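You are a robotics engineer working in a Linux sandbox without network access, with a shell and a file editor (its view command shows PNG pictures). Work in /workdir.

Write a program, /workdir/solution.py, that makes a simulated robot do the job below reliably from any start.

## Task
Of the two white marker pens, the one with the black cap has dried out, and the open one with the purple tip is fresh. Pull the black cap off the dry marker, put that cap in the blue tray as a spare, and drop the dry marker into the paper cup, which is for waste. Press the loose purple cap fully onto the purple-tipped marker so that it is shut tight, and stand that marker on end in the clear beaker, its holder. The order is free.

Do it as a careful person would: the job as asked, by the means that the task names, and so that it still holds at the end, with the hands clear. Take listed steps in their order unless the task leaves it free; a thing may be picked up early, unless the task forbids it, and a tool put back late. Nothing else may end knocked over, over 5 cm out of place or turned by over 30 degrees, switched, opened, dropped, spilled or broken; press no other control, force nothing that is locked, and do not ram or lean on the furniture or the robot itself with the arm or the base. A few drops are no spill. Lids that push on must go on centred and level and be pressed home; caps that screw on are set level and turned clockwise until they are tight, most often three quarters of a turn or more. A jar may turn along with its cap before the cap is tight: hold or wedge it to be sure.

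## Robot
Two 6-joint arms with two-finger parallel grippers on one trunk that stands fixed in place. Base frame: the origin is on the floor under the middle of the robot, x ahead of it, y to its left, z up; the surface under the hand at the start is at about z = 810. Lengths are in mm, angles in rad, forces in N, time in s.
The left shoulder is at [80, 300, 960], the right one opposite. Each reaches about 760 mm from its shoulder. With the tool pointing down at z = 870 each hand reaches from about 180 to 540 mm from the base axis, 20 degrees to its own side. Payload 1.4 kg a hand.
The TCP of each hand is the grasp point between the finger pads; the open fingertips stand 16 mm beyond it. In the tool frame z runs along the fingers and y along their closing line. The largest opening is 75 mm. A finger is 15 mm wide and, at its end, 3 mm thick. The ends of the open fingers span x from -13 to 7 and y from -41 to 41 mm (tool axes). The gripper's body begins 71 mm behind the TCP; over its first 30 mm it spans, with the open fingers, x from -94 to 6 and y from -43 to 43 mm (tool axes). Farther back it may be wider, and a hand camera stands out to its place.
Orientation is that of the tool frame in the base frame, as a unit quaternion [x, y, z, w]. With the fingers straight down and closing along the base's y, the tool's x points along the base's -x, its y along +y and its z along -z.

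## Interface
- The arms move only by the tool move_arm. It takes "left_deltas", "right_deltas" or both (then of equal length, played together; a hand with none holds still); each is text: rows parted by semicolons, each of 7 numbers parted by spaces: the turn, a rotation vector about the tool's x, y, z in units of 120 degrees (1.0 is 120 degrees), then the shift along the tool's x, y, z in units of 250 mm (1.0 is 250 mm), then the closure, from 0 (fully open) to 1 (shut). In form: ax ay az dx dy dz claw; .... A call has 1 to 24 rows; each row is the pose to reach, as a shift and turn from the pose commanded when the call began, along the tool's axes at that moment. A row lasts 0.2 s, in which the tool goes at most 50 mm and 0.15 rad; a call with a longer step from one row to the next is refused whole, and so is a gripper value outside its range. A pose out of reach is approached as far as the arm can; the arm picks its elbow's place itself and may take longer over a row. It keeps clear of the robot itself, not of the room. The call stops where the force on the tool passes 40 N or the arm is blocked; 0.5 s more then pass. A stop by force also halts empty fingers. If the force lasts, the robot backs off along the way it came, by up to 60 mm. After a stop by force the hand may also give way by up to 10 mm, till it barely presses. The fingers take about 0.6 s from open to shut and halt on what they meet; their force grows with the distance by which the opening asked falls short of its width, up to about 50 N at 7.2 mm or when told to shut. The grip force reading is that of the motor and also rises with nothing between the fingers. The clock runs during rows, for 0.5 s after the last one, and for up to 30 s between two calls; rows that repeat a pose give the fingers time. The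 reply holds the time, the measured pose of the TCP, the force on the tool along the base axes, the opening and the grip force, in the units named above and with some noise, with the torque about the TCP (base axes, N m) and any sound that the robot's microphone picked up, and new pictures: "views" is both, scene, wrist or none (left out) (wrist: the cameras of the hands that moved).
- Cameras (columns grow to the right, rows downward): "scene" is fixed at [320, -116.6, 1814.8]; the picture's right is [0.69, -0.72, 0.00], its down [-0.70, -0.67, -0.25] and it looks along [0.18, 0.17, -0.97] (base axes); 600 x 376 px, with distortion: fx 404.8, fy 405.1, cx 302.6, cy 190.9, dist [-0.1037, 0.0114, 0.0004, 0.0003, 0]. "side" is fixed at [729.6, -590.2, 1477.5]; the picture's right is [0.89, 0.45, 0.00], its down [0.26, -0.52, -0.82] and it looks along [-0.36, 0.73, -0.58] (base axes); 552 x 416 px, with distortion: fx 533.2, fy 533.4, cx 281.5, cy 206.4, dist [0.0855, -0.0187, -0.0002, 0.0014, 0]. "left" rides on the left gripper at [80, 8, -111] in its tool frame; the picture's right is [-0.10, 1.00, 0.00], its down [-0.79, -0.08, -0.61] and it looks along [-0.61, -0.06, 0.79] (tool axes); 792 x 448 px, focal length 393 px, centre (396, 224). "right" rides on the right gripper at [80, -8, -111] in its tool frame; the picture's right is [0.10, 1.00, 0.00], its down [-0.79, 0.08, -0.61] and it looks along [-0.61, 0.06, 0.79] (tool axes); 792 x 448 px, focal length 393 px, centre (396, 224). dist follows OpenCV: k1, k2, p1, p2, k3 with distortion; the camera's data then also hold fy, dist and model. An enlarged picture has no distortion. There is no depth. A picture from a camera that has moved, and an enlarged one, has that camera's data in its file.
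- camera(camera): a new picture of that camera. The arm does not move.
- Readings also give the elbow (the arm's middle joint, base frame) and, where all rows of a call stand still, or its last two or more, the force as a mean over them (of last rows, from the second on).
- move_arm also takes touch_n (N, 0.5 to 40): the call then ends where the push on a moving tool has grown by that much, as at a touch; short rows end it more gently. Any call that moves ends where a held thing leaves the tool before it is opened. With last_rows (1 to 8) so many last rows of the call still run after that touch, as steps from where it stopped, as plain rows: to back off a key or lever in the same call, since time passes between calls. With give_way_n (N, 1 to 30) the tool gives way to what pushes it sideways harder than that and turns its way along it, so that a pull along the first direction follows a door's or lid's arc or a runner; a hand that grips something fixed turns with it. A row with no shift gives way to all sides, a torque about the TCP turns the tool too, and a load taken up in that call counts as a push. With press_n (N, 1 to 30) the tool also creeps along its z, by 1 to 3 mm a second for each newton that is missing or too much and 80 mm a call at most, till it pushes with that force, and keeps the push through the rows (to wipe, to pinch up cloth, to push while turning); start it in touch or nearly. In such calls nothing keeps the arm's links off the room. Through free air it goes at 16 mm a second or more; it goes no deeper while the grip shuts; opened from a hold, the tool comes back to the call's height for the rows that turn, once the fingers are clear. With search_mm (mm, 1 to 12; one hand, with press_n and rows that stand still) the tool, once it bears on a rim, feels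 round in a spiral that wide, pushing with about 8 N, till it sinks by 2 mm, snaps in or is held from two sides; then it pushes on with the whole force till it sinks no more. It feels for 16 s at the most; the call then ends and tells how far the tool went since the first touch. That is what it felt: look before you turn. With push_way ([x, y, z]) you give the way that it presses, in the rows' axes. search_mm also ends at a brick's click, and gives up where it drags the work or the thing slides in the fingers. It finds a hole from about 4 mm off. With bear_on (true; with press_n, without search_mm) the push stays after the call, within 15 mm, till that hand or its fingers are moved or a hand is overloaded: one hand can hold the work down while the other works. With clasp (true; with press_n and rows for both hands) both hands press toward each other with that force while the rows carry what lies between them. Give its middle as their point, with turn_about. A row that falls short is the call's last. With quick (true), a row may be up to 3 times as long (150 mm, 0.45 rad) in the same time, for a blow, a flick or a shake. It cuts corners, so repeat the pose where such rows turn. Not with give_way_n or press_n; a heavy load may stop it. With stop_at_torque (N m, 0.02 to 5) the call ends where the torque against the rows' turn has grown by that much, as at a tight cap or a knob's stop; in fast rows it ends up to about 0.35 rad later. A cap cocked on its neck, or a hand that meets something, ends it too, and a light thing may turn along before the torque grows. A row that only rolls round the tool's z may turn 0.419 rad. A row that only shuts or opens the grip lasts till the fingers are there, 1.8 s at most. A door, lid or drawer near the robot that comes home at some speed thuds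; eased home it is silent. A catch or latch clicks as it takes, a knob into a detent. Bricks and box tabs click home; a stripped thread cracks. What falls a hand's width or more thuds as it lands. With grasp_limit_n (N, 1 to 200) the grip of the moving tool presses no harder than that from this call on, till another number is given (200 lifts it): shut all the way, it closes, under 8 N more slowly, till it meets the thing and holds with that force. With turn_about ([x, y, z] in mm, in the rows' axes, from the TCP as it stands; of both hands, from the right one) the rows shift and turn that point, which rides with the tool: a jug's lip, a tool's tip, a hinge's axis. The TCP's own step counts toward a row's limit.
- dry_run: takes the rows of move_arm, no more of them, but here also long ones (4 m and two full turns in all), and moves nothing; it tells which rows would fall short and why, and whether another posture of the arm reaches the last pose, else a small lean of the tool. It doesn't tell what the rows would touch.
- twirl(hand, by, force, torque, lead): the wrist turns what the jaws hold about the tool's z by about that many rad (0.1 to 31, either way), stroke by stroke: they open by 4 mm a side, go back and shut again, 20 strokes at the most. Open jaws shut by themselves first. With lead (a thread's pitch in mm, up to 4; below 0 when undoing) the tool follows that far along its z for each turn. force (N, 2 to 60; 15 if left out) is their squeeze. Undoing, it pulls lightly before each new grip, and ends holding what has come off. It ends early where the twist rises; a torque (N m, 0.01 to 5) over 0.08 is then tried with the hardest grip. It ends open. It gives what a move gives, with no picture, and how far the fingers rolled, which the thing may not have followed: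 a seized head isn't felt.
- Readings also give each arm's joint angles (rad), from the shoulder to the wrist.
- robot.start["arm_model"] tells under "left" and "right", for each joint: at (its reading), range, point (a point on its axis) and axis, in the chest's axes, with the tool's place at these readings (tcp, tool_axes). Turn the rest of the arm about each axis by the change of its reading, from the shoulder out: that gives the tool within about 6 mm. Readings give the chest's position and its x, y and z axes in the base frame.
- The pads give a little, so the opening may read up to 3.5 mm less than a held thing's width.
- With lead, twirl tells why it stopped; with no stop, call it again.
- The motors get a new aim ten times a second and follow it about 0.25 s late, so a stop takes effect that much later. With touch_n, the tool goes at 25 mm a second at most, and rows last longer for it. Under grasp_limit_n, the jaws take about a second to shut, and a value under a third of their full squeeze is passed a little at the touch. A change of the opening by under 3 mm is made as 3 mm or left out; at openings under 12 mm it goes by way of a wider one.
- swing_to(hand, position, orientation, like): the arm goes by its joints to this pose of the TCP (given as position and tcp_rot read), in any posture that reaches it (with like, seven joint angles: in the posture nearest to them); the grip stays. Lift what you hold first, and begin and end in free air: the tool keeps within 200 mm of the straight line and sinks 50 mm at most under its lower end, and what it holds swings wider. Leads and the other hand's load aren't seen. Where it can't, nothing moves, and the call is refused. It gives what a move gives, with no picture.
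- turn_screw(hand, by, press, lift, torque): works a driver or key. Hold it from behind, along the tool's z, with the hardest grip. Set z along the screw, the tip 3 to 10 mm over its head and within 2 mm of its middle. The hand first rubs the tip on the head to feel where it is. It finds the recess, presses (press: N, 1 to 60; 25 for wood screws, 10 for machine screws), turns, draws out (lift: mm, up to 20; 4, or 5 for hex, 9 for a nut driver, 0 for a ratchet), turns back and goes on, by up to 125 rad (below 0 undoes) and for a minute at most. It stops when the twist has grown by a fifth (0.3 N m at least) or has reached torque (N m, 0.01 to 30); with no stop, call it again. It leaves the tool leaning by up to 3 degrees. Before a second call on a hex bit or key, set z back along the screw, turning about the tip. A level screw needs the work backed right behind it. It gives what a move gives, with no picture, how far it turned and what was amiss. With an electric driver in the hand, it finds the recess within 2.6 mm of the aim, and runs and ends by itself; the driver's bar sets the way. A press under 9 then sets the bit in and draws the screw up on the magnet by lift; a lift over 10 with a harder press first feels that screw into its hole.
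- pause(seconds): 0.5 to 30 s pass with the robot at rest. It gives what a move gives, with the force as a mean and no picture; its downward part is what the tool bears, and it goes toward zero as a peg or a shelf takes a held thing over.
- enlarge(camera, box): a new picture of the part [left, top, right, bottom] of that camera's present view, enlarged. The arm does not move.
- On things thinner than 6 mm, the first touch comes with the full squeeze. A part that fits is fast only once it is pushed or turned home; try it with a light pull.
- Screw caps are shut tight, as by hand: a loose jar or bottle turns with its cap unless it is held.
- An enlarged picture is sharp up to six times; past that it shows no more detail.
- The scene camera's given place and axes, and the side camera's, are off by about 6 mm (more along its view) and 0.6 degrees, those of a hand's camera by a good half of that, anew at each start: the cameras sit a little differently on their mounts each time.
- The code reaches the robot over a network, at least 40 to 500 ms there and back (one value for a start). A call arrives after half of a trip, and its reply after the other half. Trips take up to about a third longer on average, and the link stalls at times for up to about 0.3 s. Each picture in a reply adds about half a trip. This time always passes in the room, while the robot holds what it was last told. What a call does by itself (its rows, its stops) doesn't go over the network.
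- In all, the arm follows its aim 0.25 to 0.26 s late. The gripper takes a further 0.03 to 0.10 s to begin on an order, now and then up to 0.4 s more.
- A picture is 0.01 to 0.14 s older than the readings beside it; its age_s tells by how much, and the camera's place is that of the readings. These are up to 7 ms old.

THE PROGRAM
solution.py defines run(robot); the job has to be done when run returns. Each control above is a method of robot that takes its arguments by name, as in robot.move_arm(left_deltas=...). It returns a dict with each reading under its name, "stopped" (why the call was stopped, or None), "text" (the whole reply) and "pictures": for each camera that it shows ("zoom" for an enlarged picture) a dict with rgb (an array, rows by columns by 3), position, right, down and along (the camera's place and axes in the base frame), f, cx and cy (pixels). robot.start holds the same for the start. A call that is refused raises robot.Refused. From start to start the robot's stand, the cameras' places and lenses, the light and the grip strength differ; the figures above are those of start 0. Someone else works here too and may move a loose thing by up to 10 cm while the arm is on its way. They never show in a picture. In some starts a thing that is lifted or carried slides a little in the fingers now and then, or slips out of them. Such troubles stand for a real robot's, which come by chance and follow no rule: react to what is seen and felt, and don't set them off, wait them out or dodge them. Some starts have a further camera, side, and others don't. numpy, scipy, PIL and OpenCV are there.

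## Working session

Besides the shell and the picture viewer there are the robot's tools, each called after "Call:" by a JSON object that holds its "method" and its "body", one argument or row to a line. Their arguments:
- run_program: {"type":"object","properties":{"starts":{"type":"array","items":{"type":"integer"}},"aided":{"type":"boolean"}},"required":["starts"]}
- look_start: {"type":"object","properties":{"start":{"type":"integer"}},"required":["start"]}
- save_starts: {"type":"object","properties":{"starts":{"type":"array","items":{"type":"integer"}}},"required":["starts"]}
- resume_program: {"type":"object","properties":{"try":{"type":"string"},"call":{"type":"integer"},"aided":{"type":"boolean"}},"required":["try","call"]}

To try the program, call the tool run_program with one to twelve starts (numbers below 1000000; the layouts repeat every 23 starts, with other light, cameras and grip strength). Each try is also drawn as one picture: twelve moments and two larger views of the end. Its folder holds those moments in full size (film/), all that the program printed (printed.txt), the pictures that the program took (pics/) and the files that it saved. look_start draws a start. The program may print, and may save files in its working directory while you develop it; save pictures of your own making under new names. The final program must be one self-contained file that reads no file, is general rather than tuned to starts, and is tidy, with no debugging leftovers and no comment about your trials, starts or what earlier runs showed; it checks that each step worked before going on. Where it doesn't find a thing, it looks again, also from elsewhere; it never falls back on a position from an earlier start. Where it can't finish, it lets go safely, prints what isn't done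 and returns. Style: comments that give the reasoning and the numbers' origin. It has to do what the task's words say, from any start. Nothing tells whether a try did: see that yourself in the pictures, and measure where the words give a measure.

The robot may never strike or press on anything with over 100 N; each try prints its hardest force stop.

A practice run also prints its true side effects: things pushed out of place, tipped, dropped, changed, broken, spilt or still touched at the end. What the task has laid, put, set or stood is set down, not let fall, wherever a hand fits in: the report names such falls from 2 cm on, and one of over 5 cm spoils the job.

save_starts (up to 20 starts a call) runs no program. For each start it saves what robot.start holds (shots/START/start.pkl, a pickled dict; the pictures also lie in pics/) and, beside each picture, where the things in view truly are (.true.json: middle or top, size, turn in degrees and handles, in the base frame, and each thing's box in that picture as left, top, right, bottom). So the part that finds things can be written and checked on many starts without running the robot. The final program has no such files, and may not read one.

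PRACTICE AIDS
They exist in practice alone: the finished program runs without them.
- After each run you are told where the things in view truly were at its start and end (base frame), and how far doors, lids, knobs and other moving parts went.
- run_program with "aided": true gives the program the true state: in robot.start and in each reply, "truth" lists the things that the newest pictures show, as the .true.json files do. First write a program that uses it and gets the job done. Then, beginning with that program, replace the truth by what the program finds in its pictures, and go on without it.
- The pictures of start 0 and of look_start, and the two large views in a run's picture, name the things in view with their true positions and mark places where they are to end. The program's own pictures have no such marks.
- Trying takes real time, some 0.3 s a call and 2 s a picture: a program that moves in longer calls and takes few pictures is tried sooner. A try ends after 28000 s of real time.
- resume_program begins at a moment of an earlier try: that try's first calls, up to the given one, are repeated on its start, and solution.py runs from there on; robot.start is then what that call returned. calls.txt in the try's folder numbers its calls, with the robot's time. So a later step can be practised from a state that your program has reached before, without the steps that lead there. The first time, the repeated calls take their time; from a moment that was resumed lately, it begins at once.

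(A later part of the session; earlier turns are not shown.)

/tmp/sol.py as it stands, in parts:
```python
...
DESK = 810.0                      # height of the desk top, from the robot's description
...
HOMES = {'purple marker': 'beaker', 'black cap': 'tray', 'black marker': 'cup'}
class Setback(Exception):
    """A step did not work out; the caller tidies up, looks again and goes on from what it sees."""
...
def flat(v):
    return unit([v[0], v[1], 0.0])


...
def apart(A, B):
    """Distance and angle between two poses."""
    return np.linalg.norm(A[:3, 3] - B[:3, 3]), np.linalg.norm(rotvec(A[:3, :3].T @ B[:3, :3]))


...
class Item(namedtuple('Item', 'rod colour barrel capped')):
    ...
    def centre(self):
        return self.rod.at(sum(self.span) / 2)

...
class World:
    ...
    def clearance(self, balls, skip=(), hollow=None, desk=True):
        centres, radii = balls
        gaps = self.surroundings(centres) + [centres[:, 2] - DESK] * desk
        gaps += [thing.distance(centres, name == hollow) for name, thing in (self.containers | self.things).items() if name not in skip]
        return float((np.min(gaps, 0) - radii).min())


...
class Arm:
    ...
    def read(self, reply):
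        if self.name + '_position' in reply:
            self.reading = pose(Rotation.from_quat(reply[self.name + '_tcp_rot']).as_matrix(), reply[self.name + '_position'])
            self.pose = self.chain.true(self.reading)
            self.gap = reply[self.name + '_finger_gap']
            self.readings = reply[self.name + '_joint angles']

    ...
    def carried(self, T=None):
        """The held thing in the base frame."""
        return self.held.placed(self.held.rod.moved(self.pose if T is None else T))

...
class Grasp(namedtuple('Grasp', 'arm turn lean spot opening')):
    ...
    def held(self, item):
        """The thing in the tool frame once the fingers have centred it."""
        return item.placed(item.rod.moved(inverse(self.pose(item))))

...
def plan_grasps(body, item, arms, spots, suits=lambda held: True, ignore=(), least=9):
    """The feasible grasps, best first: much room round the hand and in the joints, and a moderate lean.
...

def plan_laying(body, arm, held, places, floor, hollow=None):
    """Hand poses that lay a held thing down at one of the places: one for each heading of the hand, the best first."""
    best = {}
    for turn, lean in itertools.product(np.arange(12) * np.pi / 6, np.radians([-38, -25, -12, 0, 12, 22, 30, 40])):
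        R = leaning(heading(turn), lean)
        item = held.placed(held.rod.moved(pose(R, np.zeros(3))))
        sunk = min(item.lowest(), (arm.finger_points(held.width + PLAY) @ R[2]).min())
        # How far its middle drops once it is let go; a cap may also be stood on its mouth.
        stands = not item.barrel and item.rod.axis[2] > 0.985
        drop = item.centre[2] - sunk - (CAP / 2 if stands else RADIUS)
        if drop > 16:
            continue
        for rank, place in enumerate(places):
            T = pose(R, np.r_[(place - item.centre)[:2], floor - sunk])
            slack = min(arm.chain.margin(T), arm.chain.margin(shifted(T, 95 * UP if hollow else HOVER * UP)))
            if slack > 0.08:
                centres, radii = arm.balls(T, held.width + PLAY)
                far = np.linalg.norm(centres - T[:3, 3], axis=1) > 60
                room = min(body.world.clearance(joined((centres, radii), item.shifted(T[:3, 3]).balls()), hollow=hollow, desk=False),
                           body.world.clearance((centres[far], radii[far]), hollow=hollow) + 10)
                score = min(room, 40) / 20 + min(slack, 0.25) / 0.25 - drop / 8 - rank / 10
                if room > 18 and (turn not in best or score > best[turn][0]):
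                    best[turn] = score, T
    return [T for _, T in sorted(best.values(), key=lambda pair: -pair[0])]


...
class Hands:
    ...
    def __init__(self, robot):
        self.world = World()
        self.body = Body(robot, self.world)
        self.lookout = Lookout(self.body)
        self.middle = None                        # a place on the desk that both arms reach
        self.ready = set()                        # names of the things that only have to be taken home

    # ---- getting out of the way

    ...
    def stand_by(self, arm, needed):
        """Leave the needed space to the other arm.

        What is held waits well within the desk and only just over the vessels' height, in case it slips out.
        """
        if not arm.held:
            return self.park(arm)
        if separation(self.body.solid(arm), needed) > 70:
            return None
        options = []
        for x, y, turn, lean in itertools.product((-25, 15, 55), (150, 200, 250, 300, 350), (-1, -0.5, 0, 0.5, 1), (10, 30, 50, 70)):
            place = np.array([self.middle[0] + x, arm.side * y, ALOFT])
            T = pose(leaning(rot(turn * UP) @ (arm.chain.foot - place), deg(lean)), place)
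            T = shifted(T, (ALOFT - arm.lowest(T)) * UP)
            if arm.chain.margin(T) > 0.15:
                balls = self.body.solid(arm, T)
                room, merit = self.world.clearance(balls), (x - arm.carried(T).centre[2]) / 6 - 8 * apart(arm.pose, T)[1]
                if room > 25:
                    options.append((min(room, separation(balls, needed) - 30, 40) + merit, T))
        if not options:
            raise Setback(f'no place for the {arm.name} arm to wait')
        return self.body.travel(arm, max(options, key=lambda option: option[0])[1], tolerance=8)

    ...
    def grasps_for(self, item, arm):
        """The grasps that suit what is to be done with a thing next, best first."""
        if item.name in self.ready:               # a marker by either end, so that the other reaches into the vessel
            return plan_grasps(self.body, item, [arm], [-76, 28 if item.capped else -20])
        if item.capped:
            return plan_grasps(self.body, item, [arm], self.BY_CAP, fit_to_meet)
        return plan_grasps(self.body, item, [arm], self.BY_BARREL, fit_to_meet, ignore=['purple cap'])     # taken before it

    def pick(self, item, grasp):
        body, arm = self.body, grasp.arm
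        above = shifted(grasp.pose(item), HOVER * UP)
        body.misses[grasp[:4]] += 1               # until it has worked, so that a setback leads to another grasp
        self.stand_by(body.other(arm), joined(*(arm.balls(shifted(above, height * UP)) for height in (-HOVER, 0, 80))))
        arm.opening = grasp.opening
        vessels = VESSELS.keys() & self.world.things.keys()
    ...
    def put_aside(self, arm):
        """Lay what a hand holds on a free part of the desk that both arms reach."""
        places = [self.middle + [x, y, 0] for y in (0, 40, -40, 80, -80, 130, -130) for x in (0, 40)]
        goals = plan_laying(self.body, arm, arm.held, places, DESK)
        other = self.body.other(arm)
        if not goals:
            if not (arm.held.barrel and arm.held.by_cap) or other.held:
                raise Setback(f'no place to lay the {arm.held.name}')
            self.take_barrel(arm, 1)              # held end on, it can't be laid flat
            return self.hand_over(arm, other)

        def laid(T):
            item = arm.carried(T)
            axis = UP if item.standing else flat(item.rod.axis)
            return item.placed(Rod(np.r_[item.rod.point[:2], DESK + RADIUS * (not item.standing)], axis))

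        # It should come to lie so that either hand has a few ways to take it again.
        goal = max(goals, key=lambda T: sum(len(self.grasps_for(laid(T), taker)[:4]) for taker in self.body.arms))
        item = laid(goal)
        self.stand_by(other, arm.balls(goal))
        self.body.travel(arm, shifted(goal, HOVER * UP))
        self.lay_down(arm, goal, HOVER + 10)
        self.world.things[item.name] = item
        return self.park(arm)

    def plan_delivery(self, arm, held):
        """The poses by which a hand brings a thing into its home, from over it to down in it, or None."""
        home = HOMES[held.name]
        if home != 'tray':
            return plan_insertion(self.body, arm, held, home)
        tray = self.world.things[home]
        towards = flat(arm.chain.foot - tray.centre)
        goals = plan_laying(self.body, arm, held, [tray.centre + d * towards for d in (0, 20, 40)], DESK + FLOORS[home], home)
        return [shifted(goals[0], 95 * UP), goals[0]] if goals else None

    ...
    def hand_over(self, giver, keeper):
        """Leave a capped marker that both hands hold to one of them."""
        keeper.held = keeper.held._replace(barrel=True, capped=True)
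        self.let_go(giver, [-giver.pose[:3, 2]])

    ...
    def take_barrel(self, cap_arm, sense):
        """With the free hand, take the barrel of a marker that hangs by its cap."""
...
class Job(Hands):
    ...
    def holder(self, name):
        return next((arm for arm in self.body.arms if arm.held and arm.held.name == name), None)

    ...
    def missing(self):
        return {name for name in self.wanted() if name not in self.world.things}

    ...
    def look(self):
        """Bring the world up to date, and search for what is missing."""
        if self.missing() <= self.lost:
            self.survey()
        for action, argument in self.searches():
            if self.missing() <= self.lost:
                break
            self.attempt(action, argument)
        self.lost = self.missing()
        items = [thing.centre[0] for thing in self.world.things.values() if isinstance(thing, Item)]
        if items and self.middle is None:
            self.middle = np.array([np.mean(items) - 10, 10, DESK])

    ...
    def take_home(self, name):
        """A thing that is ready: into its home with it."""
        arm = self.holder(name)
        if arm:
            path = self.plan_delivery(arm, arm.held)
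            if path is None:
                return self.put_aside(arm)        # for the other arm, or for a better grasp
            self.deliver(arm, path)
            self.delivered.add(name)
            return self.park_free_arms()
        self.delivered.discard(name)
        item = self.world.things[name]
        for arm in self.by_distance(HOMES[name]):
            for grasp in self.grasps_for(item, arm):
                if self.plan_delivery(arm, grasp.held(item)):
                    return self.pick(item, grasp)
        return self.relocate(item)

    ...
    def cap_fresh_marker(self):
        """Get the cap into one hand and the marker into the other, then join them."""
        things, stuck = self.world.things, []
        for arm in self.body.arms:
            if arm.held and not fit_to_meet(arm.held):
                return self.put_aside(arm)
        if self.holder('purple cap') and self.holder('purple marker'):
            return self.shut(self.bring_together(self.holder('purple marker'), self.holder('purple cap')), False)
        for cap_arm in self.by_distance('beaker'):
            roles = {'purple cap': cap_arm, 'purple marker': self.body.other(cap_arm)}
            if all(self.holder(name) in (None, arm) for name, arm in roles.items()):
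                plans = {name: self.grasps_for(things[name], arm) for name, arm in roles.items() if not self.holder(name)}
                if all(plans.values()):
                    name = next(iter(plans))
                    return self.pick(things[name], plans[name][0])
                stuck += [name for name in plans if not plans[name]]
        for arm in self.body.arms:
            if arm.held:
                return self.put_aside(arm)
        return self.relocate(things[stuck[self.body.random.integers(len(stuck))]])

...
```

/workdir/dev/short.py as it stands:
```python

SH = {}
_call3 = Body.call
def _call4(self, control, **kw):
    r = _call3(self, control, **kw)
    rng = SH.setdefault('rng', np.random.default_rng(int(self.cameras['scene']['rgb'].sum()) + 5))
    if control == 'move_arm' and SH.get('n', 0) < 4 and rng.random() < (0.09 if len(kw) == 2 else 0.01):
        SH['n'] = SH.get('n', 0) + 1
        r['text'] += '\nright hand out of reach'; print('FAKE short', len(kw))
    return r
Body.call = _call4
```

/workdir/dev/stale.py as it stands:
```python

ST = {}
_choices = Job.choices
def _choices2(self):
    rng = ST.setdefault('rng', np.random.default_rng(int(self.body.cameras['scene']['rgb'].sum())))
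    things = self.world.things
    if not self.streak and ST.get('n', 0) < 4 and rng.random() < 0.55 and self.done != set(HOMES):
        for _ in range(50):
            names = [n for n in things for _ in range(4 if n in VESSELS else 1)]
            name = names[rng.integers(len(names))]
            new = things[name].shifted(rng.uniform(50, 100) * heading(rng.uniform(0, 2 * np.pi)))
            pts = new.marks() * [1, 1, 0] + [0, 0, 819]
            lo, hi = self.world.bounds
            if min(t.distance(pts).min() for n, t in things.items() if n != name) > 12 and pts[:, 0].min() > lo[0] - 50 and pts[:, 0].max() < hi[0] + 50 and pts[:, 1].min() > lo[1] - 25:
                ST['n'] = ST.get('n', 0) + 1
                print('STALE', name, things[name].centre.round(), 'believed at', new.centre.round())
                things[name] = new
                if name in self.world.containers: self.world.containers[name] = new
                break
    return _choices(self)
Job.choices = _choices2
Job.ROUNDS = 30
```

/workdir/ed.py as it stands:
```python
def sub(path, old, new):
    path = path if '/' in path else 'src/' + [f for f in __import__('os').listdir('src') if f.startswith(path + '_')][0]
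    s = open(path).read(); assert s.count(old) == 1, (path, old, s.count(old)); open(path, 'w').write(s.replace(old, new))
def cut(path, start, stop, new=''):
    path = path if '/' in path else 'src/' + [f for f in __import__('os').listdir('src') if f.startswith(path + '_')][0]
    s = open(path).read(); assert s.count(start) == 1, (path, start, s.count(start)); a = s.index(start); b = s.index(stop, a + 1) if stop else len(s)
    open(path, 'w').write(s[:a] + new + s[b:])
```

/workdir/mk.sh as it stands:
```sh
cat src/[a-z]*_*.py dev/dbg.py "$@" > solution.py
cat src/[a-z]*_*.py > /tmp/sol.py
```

```bash
cd /workdir && cp -r src src_v9 && cat > /tmp/e4.py <<'EOF'
from ed import *
sub('g', 'def plan_laying(body, arm, held, places, floor, hollow=None):', 'def plan_laying(body, arm, held, places, floor, hollow=None, fall=16):')
sub('g', '        if drop > 16:', '        if drop > fall:')
sub('j', """        goals = plan_laying(self.body, arm, arm.held, places, DESK)
        other = self.body.other(arm)
        if not goals:
            if not (arm.held.barrel and arm.held.by_cap) or other.held:
                raise Setback(f'no place to lay the {arm.held.name}')
            self.take_barrel(arm, 1)              # held end on, it can't be laid flat
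            return self.hand_over(arm, other)
""", """        goals = plan_laying(self.body, arm, arm.held, places, DESK)
        other = self.body.other(arm)
        # A marker that is held end on can't be laid flat. It changes hands, or is set on one end and sinks from there.
        if not goals and arm.held.barrel and arm.held.by_cap and not other.held:
            self.take_barrel(arm, 1)
            return self.hand_over(arm, other)
        goals = goals or plan_laying(self.body, arm, arm.held, places, DESK, fall=35)[:3]
        if not goals:
            raise Setback(f'no place to lay the {arm.held.name}')
""")
sub('j', """        if item.name in self.ready:               # a marker by either end, so that the other reaches into the vessel
            return plan_grasps(self.body, item, [arm], [-76, 28 if item.capped else -20])
        if item.capped:
            return plan_grasps(self.body, item, [arm], self.BY_CAP, fit_to_meet)
        return plan_grasps(self.body, item, [arm], self.BY_BARREL, fit_to_meet, ignore=['purple cap'])     # taken before it
""", """        if item.name in self.ready:               # a marker by either end, so that the other reaches into the vessel
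            for grasp in plan_grasps(self.body, item, [arm], [-76, 28 if item.capped else -20]):
                kind = item.name, item.standing, *grasp[:4]
                if kind not in self.leads_home:
                    self.leads_home[kind] = bool(self.plan_delivery(arm, grasp.held(item)))
                if self.leads_home[kind]:
                    yield grasp
        elif item.capped:
            yield from plan_grasps(self.body, item, [arm], self.BY_CAP, fit_to_meet)
        else:                                     # its cap is taken before it, and so is not in the way
            yield from plan_grasps(self.body, item, [arm], self.BY_BARREL, fit_to_meet, ignore=['purple cap'])
""")
sub('j', """only have to be taken home
""", """only have to be taken home
        self.leads_home = {}                      # by kind of grasp: whether it gets a thing home, as the desk was last seen
""")
sub('j', """        # It should come to lie so that either hand has a few ways to take it again.
        goal = max(goals, key=lambda T: sum(len(self.grasps_for(laid(T), taker)[:4]) for taker in self.body.arms))
""", """        # It should come to lie so that either hand has a few ways to take it again.
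        goal = max(goals, key=lambda T: sum(1 for taker in self.body.arms for _ in itertools.islice(self.grasps_for(laid(T), taker), 4)))
""")
sub('j', """        home = HOMES[held.name]
        if home != 'tray':
""", """        home = HOMES[held.name]
        if home not in self.world.things:
            return None
        if home != 'tray':
""")
sub('j', """            for grasp in self.grasps_for(item, arm):
                if self.plan_delivery(arm, grasp.held(item)):
                    return self.pick(item, grasp)
""", """            for grasp in self.grasps_for(item, arm):
                return self.pick(item, grasp)
""")
sub('j', """                plans = {name: self.grasps_for(things[name], arm) for name, arm in roles.items() if not self.holder(name)}
                if all(plans.values()):
                    name = next(iter(plans))
                    return self.pick(things[name], plans[name][0])
""", """                plans = {name: next(self.grasps_for(things[name], arm), None) for name, arm in roles.items() if not self.holder(name)}
                if all(plans.values()):
                    name = next(iter(plans))
                    return self.pick(things[name], plans[name])
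""")
sub('j', """        self.lost = self.missing()
""", """        self.lost, self.leads_home = self.missing(), {}
""")
sub('j', """                room, merit = self.world.clearance(balls), (x - arm.carried(T).centre[2]) / 6 - 8 * apart(arm.pose, T)[1]
                if room > 25:
""", """                room, centre = self.world.clearance(balls), arm.carried(T).centre
                outside = abs(centre[1] - np.clip(centre[1], *self.world.bounds[:, 1]))
                merit = (x - centre[2] - outside) / 6 - 8 * apart(arm.pose, T)[1]
                if room > 25:
""")
EOF
PYTHONPATH=. python /tmp/e4.py; grep -n "grasps_for" src/*.py dev/*.py | cut -c1-140; sh mk.sh dev/stale.py dev/short.py; python -c "import ast;ast.parse(open('solution.py').read())"; cat dev/moves.py | head -70; awk 'length>140' /tmp/sol.py
```

```text
src/j_job.py:83:    def grasps_for(self, item, arm):
src/j_job.py:152:        goal = max(goals, key=lambda T: sum(1 for taker in self.body.arms for _ in itertools.islice(self.grasps_for(laid(T)
src/j_job.py:472:            for grasp in self.grasps_for(item, arm):
src/j_job.py:485:            for grasp in self.grasps_for(item, arm):
src/j_job.py:500:                plans = {name: next(self.grasps_for(things[name], arm), None) for name, arm in roles.items() if not self.ho
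import re,glob,sys,numpy as np
for f in sorted(glob.glob('runs/0[234]*/trace.txt')):
    L=open(f).read().split('\n')
    last={}
    cal=max([i for i,l in enumerate(L) if 'solve n=' in l] or [0])
    for i,l in enumerate(L):
        m=re.search(r'rim (\d+)\.0 \[\s*(\S+)\s+(\S+)\s+(\S+)\s*\] clarity (\S+)',l)
        if m and float(m.group(5))>0.4:
            k=m.group(1); p=np.array([float(m.group(2)),float(m.group(3))])
            if k in last and np.linalg.norm(p-last[k][0])>27:
                print(f.split('/')[1],'cal' if i<cal+8 else 'job','cup' if k=='44' else 'beaker',last[k][0],p,'calls',L[last[k][1]].split()[0],l.split()[0])
                if i>cal+8:
                  for x in L[last[k][1]:i]:
                    if re.search(r'travel|pick |deliver|grip ',x): print('      ',re.sub(r'\s+',' ',x)[:110])
            last[k]=(p,i)
                    slopes = np.c_[np.vstack(moves) * self.JOINTS, np.vstack([np.cross(unit(p - eye), np.diag(self.TIPS)).T for p in points])]
```

Call:
{"method": "run_program", "body": {
  "starts": [9,12,18,19,20,21],
  "aided": true
}}

```text
start 9: the program ran to its end; ended at 731 s after 356 calls; force stops 0; side effects: none; picture: runs/049_start9/film.png
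truly, at the start (base frame, mm): marker middle [470.0, 161.0, 819.0], turned 0.0 degrees; paper cup middle [620.0, 110.0, 866.0], turned 0.0 degrees; marker middle [500.0, -89.0, 819.0], turned 0.0 degrees; beaker middle [560.0, -170.0, 875.0], turned 0.0 degrees; parts tray middle [550.0, 430.0, 845.0], turned 90.0 degrees; experiment module middle [590.0, -390.0, 860.0], turned 0.0 degrees; marker cap middle [470.0, 108.0, 819.0], turned 0.0 degrees; marker cap middle [460.0, 70.0, 831.0], turned 0.0 degrees; first desk right drawer middle [542.0, -230.0, 691.0], slid to 0.0 (shut 0.0, open 320.0); first desk left drawer middle [542.0, 370.0, 691.0], slid to 0.0 (shut 0.0, open 320.0); first power console direct voltage knob middle [751.0, -280.0, 930.0], turned to 0.0 degrees (shut 0.0, open 240.0); first power console voltage knob middle [751.0, 330.0, 925.0], turned to -0.0 degrees (shut 0.0, open 228.0); first power console direct current switch middle [755.0, -180.0, 910.0], turned to -7.0 degrees (shut -7.0, open 7.0); first power console start button middle [755.0, 522.0, 890.0], slid to -0.0 (shut 0.0, open 3.0)
truly, at the end (base frame, mm): marker middle [630.0, 121.0, 871.0], turned -33.0 degrees; paper cup middle [619.0, 109.0, 866.0], turned 0.0 degrees; marker middle [566.0, -163.0, 873.0], turned -16.0 degrees; beaker middle [560.0, -170.0, 875.0], turned 0.0 degrees; parts tray middle [550.0, 430.0, 845.0], turned 90.0 degrees; marker cap middle [553.0, 435.0, 823.0], turned 91.0 degrees; fuse holder middle [459.0, -347.0, 680.0], turned -90.0 degrees; experiment module middle [590.0, -390.0, 860.0], turned 0.0 degrees
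truly, parts that move: first desk right drawer slides from 0 (shut) to 320 (open) mm: 0 at the start, 0 to 0 on the way, 0 at the end; first desk left drawer slides from 0 (shut) to 320 (open) mm: 0 at the start, 0 to 0 on the way, 0 at the end; first power console direct voltage knob turns from 0 (shut) to 240 (open) degrees: 0 at the start, 0 to 0 on the way, 0 at the end; first power console voltage knob turns from 0 (shut) to 228 (open) degrees: -0 at the start, -0 to -0 on the way, -0 at the end; first power console direct current switch turns from -7 (shut) to 7 (open) degrees: -7 at the start, -7 to -7 on the way, -7 at the end; first power console start button slides from 0 (shut) to 3 (open) mm: -0 at the start, -0 to -0 on the way, -0 at the end; first reverse contactor plunger slides from 0 (shut) to 5 (open) mm: -0 at the start, -0 to -0 on the way, -0 at the end; first contactor module stop button slides from 0 (shut) to 3 (open) mm: -0 at the start, -0 to -0 on the way, -0 at the end
[57] STALE black marker [471. 153. 819.] believed at [475. 209. 819.]
[81] STALE cup [618. 109. 922.] believed at [546.  90. 922.]
[126] STALE cup [618. 109. 922.] believed at [660. 141. 922.]
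[154] STALE cup [618. 109. 922.] believed at [600.  60. 922.]
[202] FAKE short 2
[279] FAKE short 2
[285] FAKE short 2
[289] Setback: the black cap did not come off
[356] The purple marker is in the beaker.
[356] The black cap is in the tray.
[356] The black marker is in the cup.

start 12: the program ran to its end; ended at 743 s after 482 calls; force stops 0; side effects: none; picture: runs/049_start12/film.png
truly, at the start (base frame, mm): marker middle [470.0, 161.0, 819.0], turned 0.0 degrees; paper cup middle [620.0, 110.0, 866.0], turned 0.0 degrees; marker middle [500.0, -89.0, 819.0], turned 0.0 degrees; beaker middle [560.0, -170.0, 875.0], turned 0.0 degrees; parts tray middle [550.0, 430.0, 845.0], turned 90.0 degrees; experiment module middle [590.0, -390.0, 860.0], turned 0.0 degrees; marker cap middle [470.0, 108.0, 819.0], turned 0.0 degrees; marker cap middle [460.0, 70.0, 831.0], turned 0.0 degrees; first desk left drawer middle [542.0, 370.0, 691.0], slid to 0.0 (shut 0.0, open 320.0); first desk right drawer middle [542.0, -230.0, 691.0], slid to 0.0 (shut 0.0, open 320.0); first power console voltage knob middle [751.0, 330.0, 925.0], turned to -0.0 degrees (shut 0.0, open 228.0); first power console direct voltage knob middle [751.0, -280.0, 930.0], turned to 0.0 degrees (shut 0.0, open 240.0); first power console direct current switch middle [755.0, -180.0, 910.0], turned to -7.0 degrees (shut -7.0, open 7.0); first power console start button middle [755.0, 522.0, 890.0], slid to -0.0 (shut 0.0, open 3.0)
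truly, at the end (base frame, mm): marker middle [631.0, 122.0, 872.0], turned -40.0 degrees; paper cup middle [619.0, 110.0, 866.0], turned 0.0 degrees; marker middle [562.0, -171.0, 873.0], turned 7.0 degrees; beaker middle [560.0, -170.0, 875.0], turned 0.0 degrees; parts tray middle [550.0, 430.0, 845.0], turned 90.0 degrees; marker cap middle [547.0, 427.0, 823.0], turned 90.0 degrees; fuse holder middle [459.0, -347.0, 680.0], turned -90.0 degrees
truly, parts that move: first desk left drawer slides from 0 (shut) to 320 (open) mm: 0 at the start, 0 to 0 on the way, 0 at the end; first desk right drawer slides from 0 (shut) to 320 (open) mm: 0 at the start, 0 to 0 on the way, 0 at the end; first power console voltage knob turns from 0 (shut) to 228 (open) degrees: -0 at the start, -0 to -0 on the way, -0 at the end; first power console direct voltage knob turns from 0 (shut) to 240 (open) degrees: 0 at the start, 0 to 0 on the way, 0 at the end; first power console direct current switch turns from -7 (shut) to 7 (open) degrees: -7 at the start, -7 to -7 on the way, -7 at the end; first power console start button slides from 0 (shut) to 3 (open) mm: -0 at the start, -0 to -0 on the way, -0 at the end; first contactor module stop button slides from 0 (shut) to 3 (open) mm: -0 at the start, -0 to -0 on the way, -0 at the end; first reverse contactor plunger slides from 0 (shut) to 5 (open) mm: -0 at the start, -0 to -0 on the way, -0 at the end
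[23] FAKE short 1
[59] STALE purple cap [459.  70. 831.] believed at [538.  29. 831.]
[73] Setback: the purple cap is no longer where it was
[75] FAKE short 1
[103] STALE cup [620. 110. 922.] believed at [666. 198. 922.]
[109] Setback: something has been moved near the purple marker
[143] STALE beaker [ 559. -170.  940.] believed at [ 610. -196.  940.]
[167] FAKE short 2
[172] Setback: a move ended early: out of reach
[210] FAKE short 2
[214] Setback: a move ended early: out of reach
[276] STALE beaker [ 559. -167.  940.] believed at [ 589. -114.  940.]
[388] Setback: the black marker slipped out of the fingers
[482] The purple marker is in the beaker.
[482] The black cap is in the tray.
[482] The black marker is in the cup.

start 18: the program ran to its end; ended at 502 s after 282 calls; force stops 0; side effects: none; picture: runs/049_start18/film.png
truly, at the start (base frame, mm): marker middle [420.0, 161.0, 819.0], turned 0.0 degrees; paper cup middle [570.0, 110.0, 866.0], turned 0.0 degrees; marker middle [450.0, -89.0, 819.0], turned 0.0 degrees; beaker middle [510.0, -170.0, 875.0], turned 0.0 degrees; experiment module middle [540.0, -390.0, 860.0], turned 0.0 degrees; first desk right drawer middle [492.0, -230.0, 691.0], slid to 0.0 (shut 0.0, open 320.0); marker cap middle [420.0, 108.0, 819.0], turned 0.0 degrees; parts tray middle [500.0, 430.0, 845.0], turned 90.0 degrees; marker cap middle [410.0, 70.0, 831.0], turned 0.0 degrees; first desk left drawer middle [492.0, 370.0, 691.0], slid to 0.0 (shut 0.0, open 320.0); first power console direct voltage knob middle [701.0, -280.0, 930.0], turned to 0.0 degrees (shut 0.0, open 240.0); first power console direct current switch middle [705.0, -180.0, 910.0], turned to -7.0 degrees (shut -7.0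, open 7.0); first power console voltage knob middle [701.0, 330.0, 925.0], turned to -0.0 degrees (shut 0.0, open 228.0)
truly, at the end (base frame, mm): marker middle [575.0, 123.0, 871.0], turned -35.0 degrees; paper cup middle [569.0, 109.0, 866.0], turned 0.0 degrees; marker middle [509.0, -173.0, 873.0], turned 41.0 degrees; beaker middle [510.0, -170.0, 875.0], turned 0.0 degrees; marker cap middle [489.0, 424.0, 823.0], turned 0.0 degrees; parts tray middle [500.0, 430.0, 845.0], turned 90.0 degrees; experiment module middle [540.0, -390.0, 860.0], turned 0.0 degrees
truly, parts that move: first desk right drawer slides from 0 (shut) to 320 (open) mm: 0 at the start, 0 to 0 on the way, 0 at the end; first desk left drawer slides from 0 (shut) to 320 (open) mm: 0 at the start, 0 to 0 on the way, 0 at the end; first power console direct voltage knob turns from 0 (shut) to 240 (open) degrees: 0 at the start, 0 to 0 on the way, 0 at the end; first power console direct current switch turns from -7 (shut) to 7 (open) degrees: -7 at the start, -7 to -7 on the way, -7 at the end; first power console voltage knob turns from 0 (shut) to 228 (open) degrees: -0 at the start, -0 to -0 on the way, -0 at the end; first power console start button slides from 0 (shut) to 3 (open) mm: -0 at the start, -0 to -0 on the way, -0 at the end; first contactor module stop button slides from 0 (shut) to 3 (open) mm: -0 at the start, -0 to -0 on the way, -0 at the end; first reverse contactor plunger slides from 0 (shut) to 5 (open) mm: -0 at the start, -0 to -0 on the way, -0 at the end
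[55] STALE purple marker [449. -87. 819.] believed at [388. -57. 819.]
[98] FAKE short 1
[135] FAKE short 2
[139] FAKE short 2
[148] FAKE short 2
[193] STALE cup [569. 109. 922.] believed at [618. 190. 922.]
[215] STALE beaker [ 510. -168.  940.] believed at [ 606. -187.  940.]
[282] The purple marker is in the beaker.
[282] The black cap is in the tray.
[282] The black marker is in the cup.

start 19: the program ran to its end; ended at 523 s after 321 calls; force stops 0; side effects: none; picture: runs/049_start19/film.png
truly, at the start (base frame, mm): marker middle [420.0, 161.0, 819.0], turned 0.0 degrees; paper cup middle [570.0, 110.0, 866.0], turned 0.0 degrees; marker middle [450.0, -89.0, 819.0], turned 0.0 degrees; beaker middle [510.0, -170.0, 875.0], turned 0.0 degrees; experiment module middle [540.0, -390.0, 860.0], turned 0.0 degrees; first desk right drawer middle [492.0, -230.0, 691.0], slid to 0.0 (shut 0.0, open 320.0); marker cap middle [420.0, 108.0, 819.0], turned 0.0 degrees; parts tray middle [500.0, 430.0, 845.0], turned 90.0 degrees; marker cap middle [410.0, 70.0, 831.0], turned 0.0 degrees; first desk left drawer middle [492.0, 370.0, 691.0], slid to 0.0 (shut 0.0, open 320.0); first power console direct voltage knob middle [701.0, -280.0, 930.0], turned to 0.0 degrees (shut 0.0, open 240.0); first power console direct current switch middle [705.0, -180.0, 910.0], turned to -7.0 degrees (shut -7.0, open 7.0); first power console voltage knob middle [701.0, 330.0, 925.0], turned to -0.0 degrees (shut 0.0, open 228.0)
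truly, at the end (base frame, mm): marker middle [577.0, 124.0, 872.0], turned -34.0 degrees; paper cup middle [570.0, 109.0, 866.0], turned 0.0 degrees; marker middle [509.0, -165.0, 873.0], turned -63.0 degrees; beaker middle [509.0, -168.0, 875.0], turned -1.0 degrees; parts tray middle [500.0, 430.0, 845.0], turned 90.0 degrees; marker cap middle [501.0, 429.0, 823.0], turned -180.0 degrees; experiment module middle [540.0, -390.0, 860.0], turned 0.0 degrees; fuse holder middle [409.0, -347.0, 680.0], turned -90.0 degrees; first desk left drawer middle [492.0, 370.0, 691.0], slid to 0.0 (shut 0.0, open 320.0)
truly, parts that move: first desk right drawer slides from 0 (shut) to 320 (open) mm: 0 at the start, 0 to 0 on the way, 0 at the end; first desk left drawer slides from 0 (shut) to 320 (open) mm: 0 at the start, 0 to 0 on the way, 0 at the end; first power console direct voltage knob turns from 0 (shut) to 240 (open) degrees: 0 at the start, 0 to 0 on the way, 0 at the end; first power console direct current switch turns from -7 (shut) to 7 (open) degrees: -7 at the start, -7 to -7 on the way, -7 at the end; first power console voltage knob turns from 0 (shut) to 228 (open) degrees: -0 at the start, -0 to -0 on the way, -0 at the end; first voltmeter input switch turns from -7 (shut) to 7 (open) degrees: -7 at the start, -7 to -7 on the way, -7 at the end; first power console start button slides from 0 (shut) to 3 (open) mm: -0 at the start, -0 to -0 on the way, -0 at the end; first power console stop button slides from 0 (shut) to 3 (open) mm: -0 at the start, -0 to -0 on the way, -0 at the end
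[26] FAKE short 1
[32] FAKE short 1
[56] STALE beaker [ 511. -170.  940.] believed at [ 529. -120.  940.]
[72] Setback: a hand is held back by something
[128] STALE beaker [ 512. -171.  940.] believed at [ 580. -154.  940.]
[196] STALE beaker [ 510. -169.  940.] believed at [ 578. -119.  940.]
[203] Setback: the beaker is no longer where it was
[231] STALE beaker [ 510. -169.  940.] believed at [ 560. -111.  940.]
[249] FAKE short 1
[288] FAKE short 1
[321] The purple marker is in the beaker.
[321] The black cap is in the tray.
[321] The black marker is in the cup.

start 20: the program ran to its end; ended at 815 s after 482 calls; force stops 0; side effects: none; picture: runs/049_start20/film.png
truly, at the start (base frame, mm): marker middle [420.0, 161.0, 819.0], turned 0.0 degrees; paper cup middle [570.0, 110.0, 866.0], turned 0.0 degrees; marker middle [450.0, -89.0, 819.0], turned 0.0 degrees; beaker middle [510.0, -170.0, 875.0], turned 0.0 degrees; experiment module middle [540.0, -390.0, 860.0], turned 0.0 degrees; first desk right drawer middle [492.0, -230.0, 691.0], slid to 0.0 (shut 0.0, open 320.0); marker cap middle [420.0, 108.0, 819.0], turned 0.0 degrees; parts tray middle [500.0, 430.0, 845.0], turned 90.0 degrees; marker cap middle [410.0, 70.0, 831.0], turned 0.0 degrees; first desk left drawer middle [492.0, 370.0, 691.0], slid to 0.0 (shut 0.0, open 320.0); first power console direct voltage knob middle [701.0, -280.0, 930.0], turned to 0.0 degrees (shut 0.0, open 240.0); first power console direct current switch middle [705.0, -180.0, 910.0], turned to -7.0 degrees (shut -7.0, open 7.0); first power console voltage knob middle [701.0, 330.0, 925.0], turned to -0.0 degrees (shut 0.0, open 228.0)
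truly, at the end (base frame, mm): marker middle [580.0, 122.0, 872.0], turned -38.0 degrees; paper cup middle [569.0, 110.0, 866.0], turned 0.0 degrees; marker middle [518.0, -167.0, 873.0], turned -28.0 degrees; beaker middle [510.0, -170.0, 875.0], turned 0.0 degrees; parts tray middle [500.0, 430.0, 845.0], turned 90.0 degrees; marker cap middle [508.0, 438.0, 823.0], turned 90.0 degrees; experiment module middle [540.0, -390.0, 860.0], turned 0.0 degrees; fuse holder middle [409.0, -347.0, 680.0], turned -90.0 degrees; first desk left drawer middle [492.0, 370.0, 691.0], slid to 0.0 (shut 0.0, open 320.0)
truly, parts that move: first desk right drawer slides from 0 (shut) to 320 (open) mm: 0 at the start, 0 to 0 on the way, 0 at the end; first desk left drawer slides from 0 (shut) to 320 (open) mm: 0 at the start, 0 to 0 on the way, 0 at the end; first power console direct voltage knob turns from 0 (shut) to 240 (open) degrees: 0 at the start, 0 to 0 on the way, 0 at the end; first power console direct current switch turns from -7 (shut) to 7 (open) degrees: -7 at the start, -7 to -7 on the way, -7 at the end; first power console voltage knob turns from 0 (shut) to 228 (open) degrees: -0 at the start, -0 to -0 on the way, -0 at the end; first voltmeter input switch turns from -7 (shut) to 7 (open) degrees: -7 at the start, -7 to -7 on the way, -7 at the end; first reverse contactor plunger slides from 0 (shut) to 5 (open) mm: -0 at the start, -0 to -0 on the way, -0 at the end; first contactor module reverse button slides from 0 (shut) to 3 (open) mm: -0 at the start, -0 to -0 on the way, -0 at the end
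[58] FAKE short 1
[86] STALE cup [569. 111. 922.] believed at [617. 150. 922.]
[112] STALE cup [569. 111. 922.] believed at [507. 109. 922.]
[150] FAKE short 2
[151] FAKE short 2
[155] FAKE short 2
[155] Setback: the purple cap did not go home
[242] STALE tray [508. 428. 880.] believed at [568. 392. 880.]
[267] STALE black marker [419. 152. 819.] believed at [403. 205. 819.]
[280] Setback: the black marker is no longer where it was
[312] Setback: the black marker slipped out of the fingers
[370] Setback: the tray is no longer where it was
[416] Setback: not found: tray
[482] The purple marker is in the beaker.
[482] The black cap is in the tray.
[482] The black marker is in the cup.

start 21: the program ran to its end; ended at 757 s after 461 calls; force stops 0; side effects: none; picture: runs/049_start21/film.png
truly, at the start (base frame, mm): marker middle [420.0, 161.0, 819.0], turned 0.0 degrees; paper cup middle [570.0, 110.0, 866.0], turned 0.0 degrees; marker middle [450.0, -89.0, 819.0], turned 0.0 degrees; beaker middle [510.0, -170.0, 875.0], turned 0.0 degrees; experiment module middle [540.0, -390.0, 860.0], turned 0.0 degrees; first desk right drawer middle [492.0, -230.0, 691.0], slid to 0.0 (shut 0.0, open 320.0); marker cap middle [420.0, 108.0, 819.0], turned 0.0 degrees; parts tray middle [500.0, 430.0, 845.0], turned 90.0 degrees; marker cap middle [410.0, 70.0, 831.0], turned 0.0 degrees; first desk left drawer middle [492.0, 370.0, 691.0], slid to 0.0 (shut 0.0, open 320.0); first power console direct voltage knob middle [701.0, -280.0, 930.0], turned to 0.0 degrees (shut 0.0, open 240.0); first power console direct current switch middle [705.0, -180.0, 910.0], turned to -7.0 degrees (shut -7.0, open 7.0); first power console voltage knob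 middle [701.0, 330.0, 925.0], turned to -0.0 degrees (shut 0.0, open 228.0)
truly, at the end (base frame, mm): marker middle [581.0, 122.0, 872.0], turned 13.0 degrees; paper cup middle [569.0, 109.0, 866.0], turned 0.0 degrees; marker middle [535.0, -114.0, 873.0], turned -23.0 degrees; beaker middle [540.0, -118.0, 875.0], turned 0.0 degrees; parts tray middle [500.0, 430.0, 845.0], turned 90.0 degrees; marker cap middle [496.0, 424.0, 823.0], turned 1.0 degrees; experiment module middle [540.0, -390.0, 860.0], turned 0.0 degrees; first desk left drawer middle [492.0, 370.0, 691.0], slid to 0.0 (shut 0.0, open 320.0)
truly, parts that move: first desk right drawer slides from 0 (shut) to 320 (open) mm: 0 at the start, 0 to 0 on the way, 0 at the end; first desk left drawer slides from 0 (shut) to 320 (open) mm: 0 at the start, 0 to 0 on the way, 0 at the end; first power console direct voltage knob turns from 0 (shut) to 240 (open) degrees: 0 at the start, 0 to 0 on the way, 0 at the end; first power console direct current switch turns from -7 (shut) to 7 (open) degrees: -7 at the start, -7 to -7 on the way, -7 at the end; first power console voltage knob turns from 0 (shut) to 228 (open) degrees: -0 at the start, -0 to -0 on the way, -0 at the end; first voltmeter input switch turns from -7 (shut) to 7 (open) degrees: -7 at the start, -7 to -7 on the way, -7 at the end; first reverse contactor plunger slides from 0 (shut) to 5 (open) mm: -0 at the start, -0 to -0 on the way, -0 at the end; first power console start button slides from 0 (shut) to 3 (open) mm: -0 at the start, -0 to -0 on the way, -0 at the end
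[56] STALE cup [568. 110. 922.] believed at [584.  24. 922.]
[75] STALE cup [568. 109. 922.] believed at [535. 156. 922.]
[126] FAKE short 2
[131] Setback: a move ended early: out of reach
[163] FAKE short 2
[167] FAKE short 2
[168] Setback: a move ended early: out of reach
[197] STALE beaker [ 539. -118.  940.] believed at [ 593. -181.  940.]
[220] STALE beaker [ 539. -119.  940.] believed at [ 505. -170.  940.]
[242] FAKE short 2
[246] Setback: a move ended early: out of reach
[300] Setback: the beaker is no longer where it was
[352] Setback: the black marker slipped out of the fingers
[461] The purple marker is in the beaker.
[461] The black cap is in the tray.
[461] The black marker is in the cup.
```

```bash
cd /workdir && ls && wc -l src/* && cat mk.sh
```

```text
dev
ed.py
mk.sh
mont.py
pics
runs
shots
solution.py
src
src_v1
src_v2
src_v3
src_v4
src_v5
src_v6
src_v7
src_v8
src_v9
start0
tr.sh
tr2.sh
trace.txt
v
   134 src/a_head.py
   283 src/b_vision.py
   149 src/c_survey.py
   161 src/d_world.py
   225 src/e_arm.py
   250 src/f_body.py
   142 src/fz_calibrate.py
   165 src/g_plan.py
   238 src/h_couple.py
   151 src/i_lookout.py
   598 src/j_job.py
  2496 total
cat src/[a-z]*_*.py dev/dbg.py "$@" > solution.py
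cat src/[a-z]*_*.py > /tmp/sol.py
```

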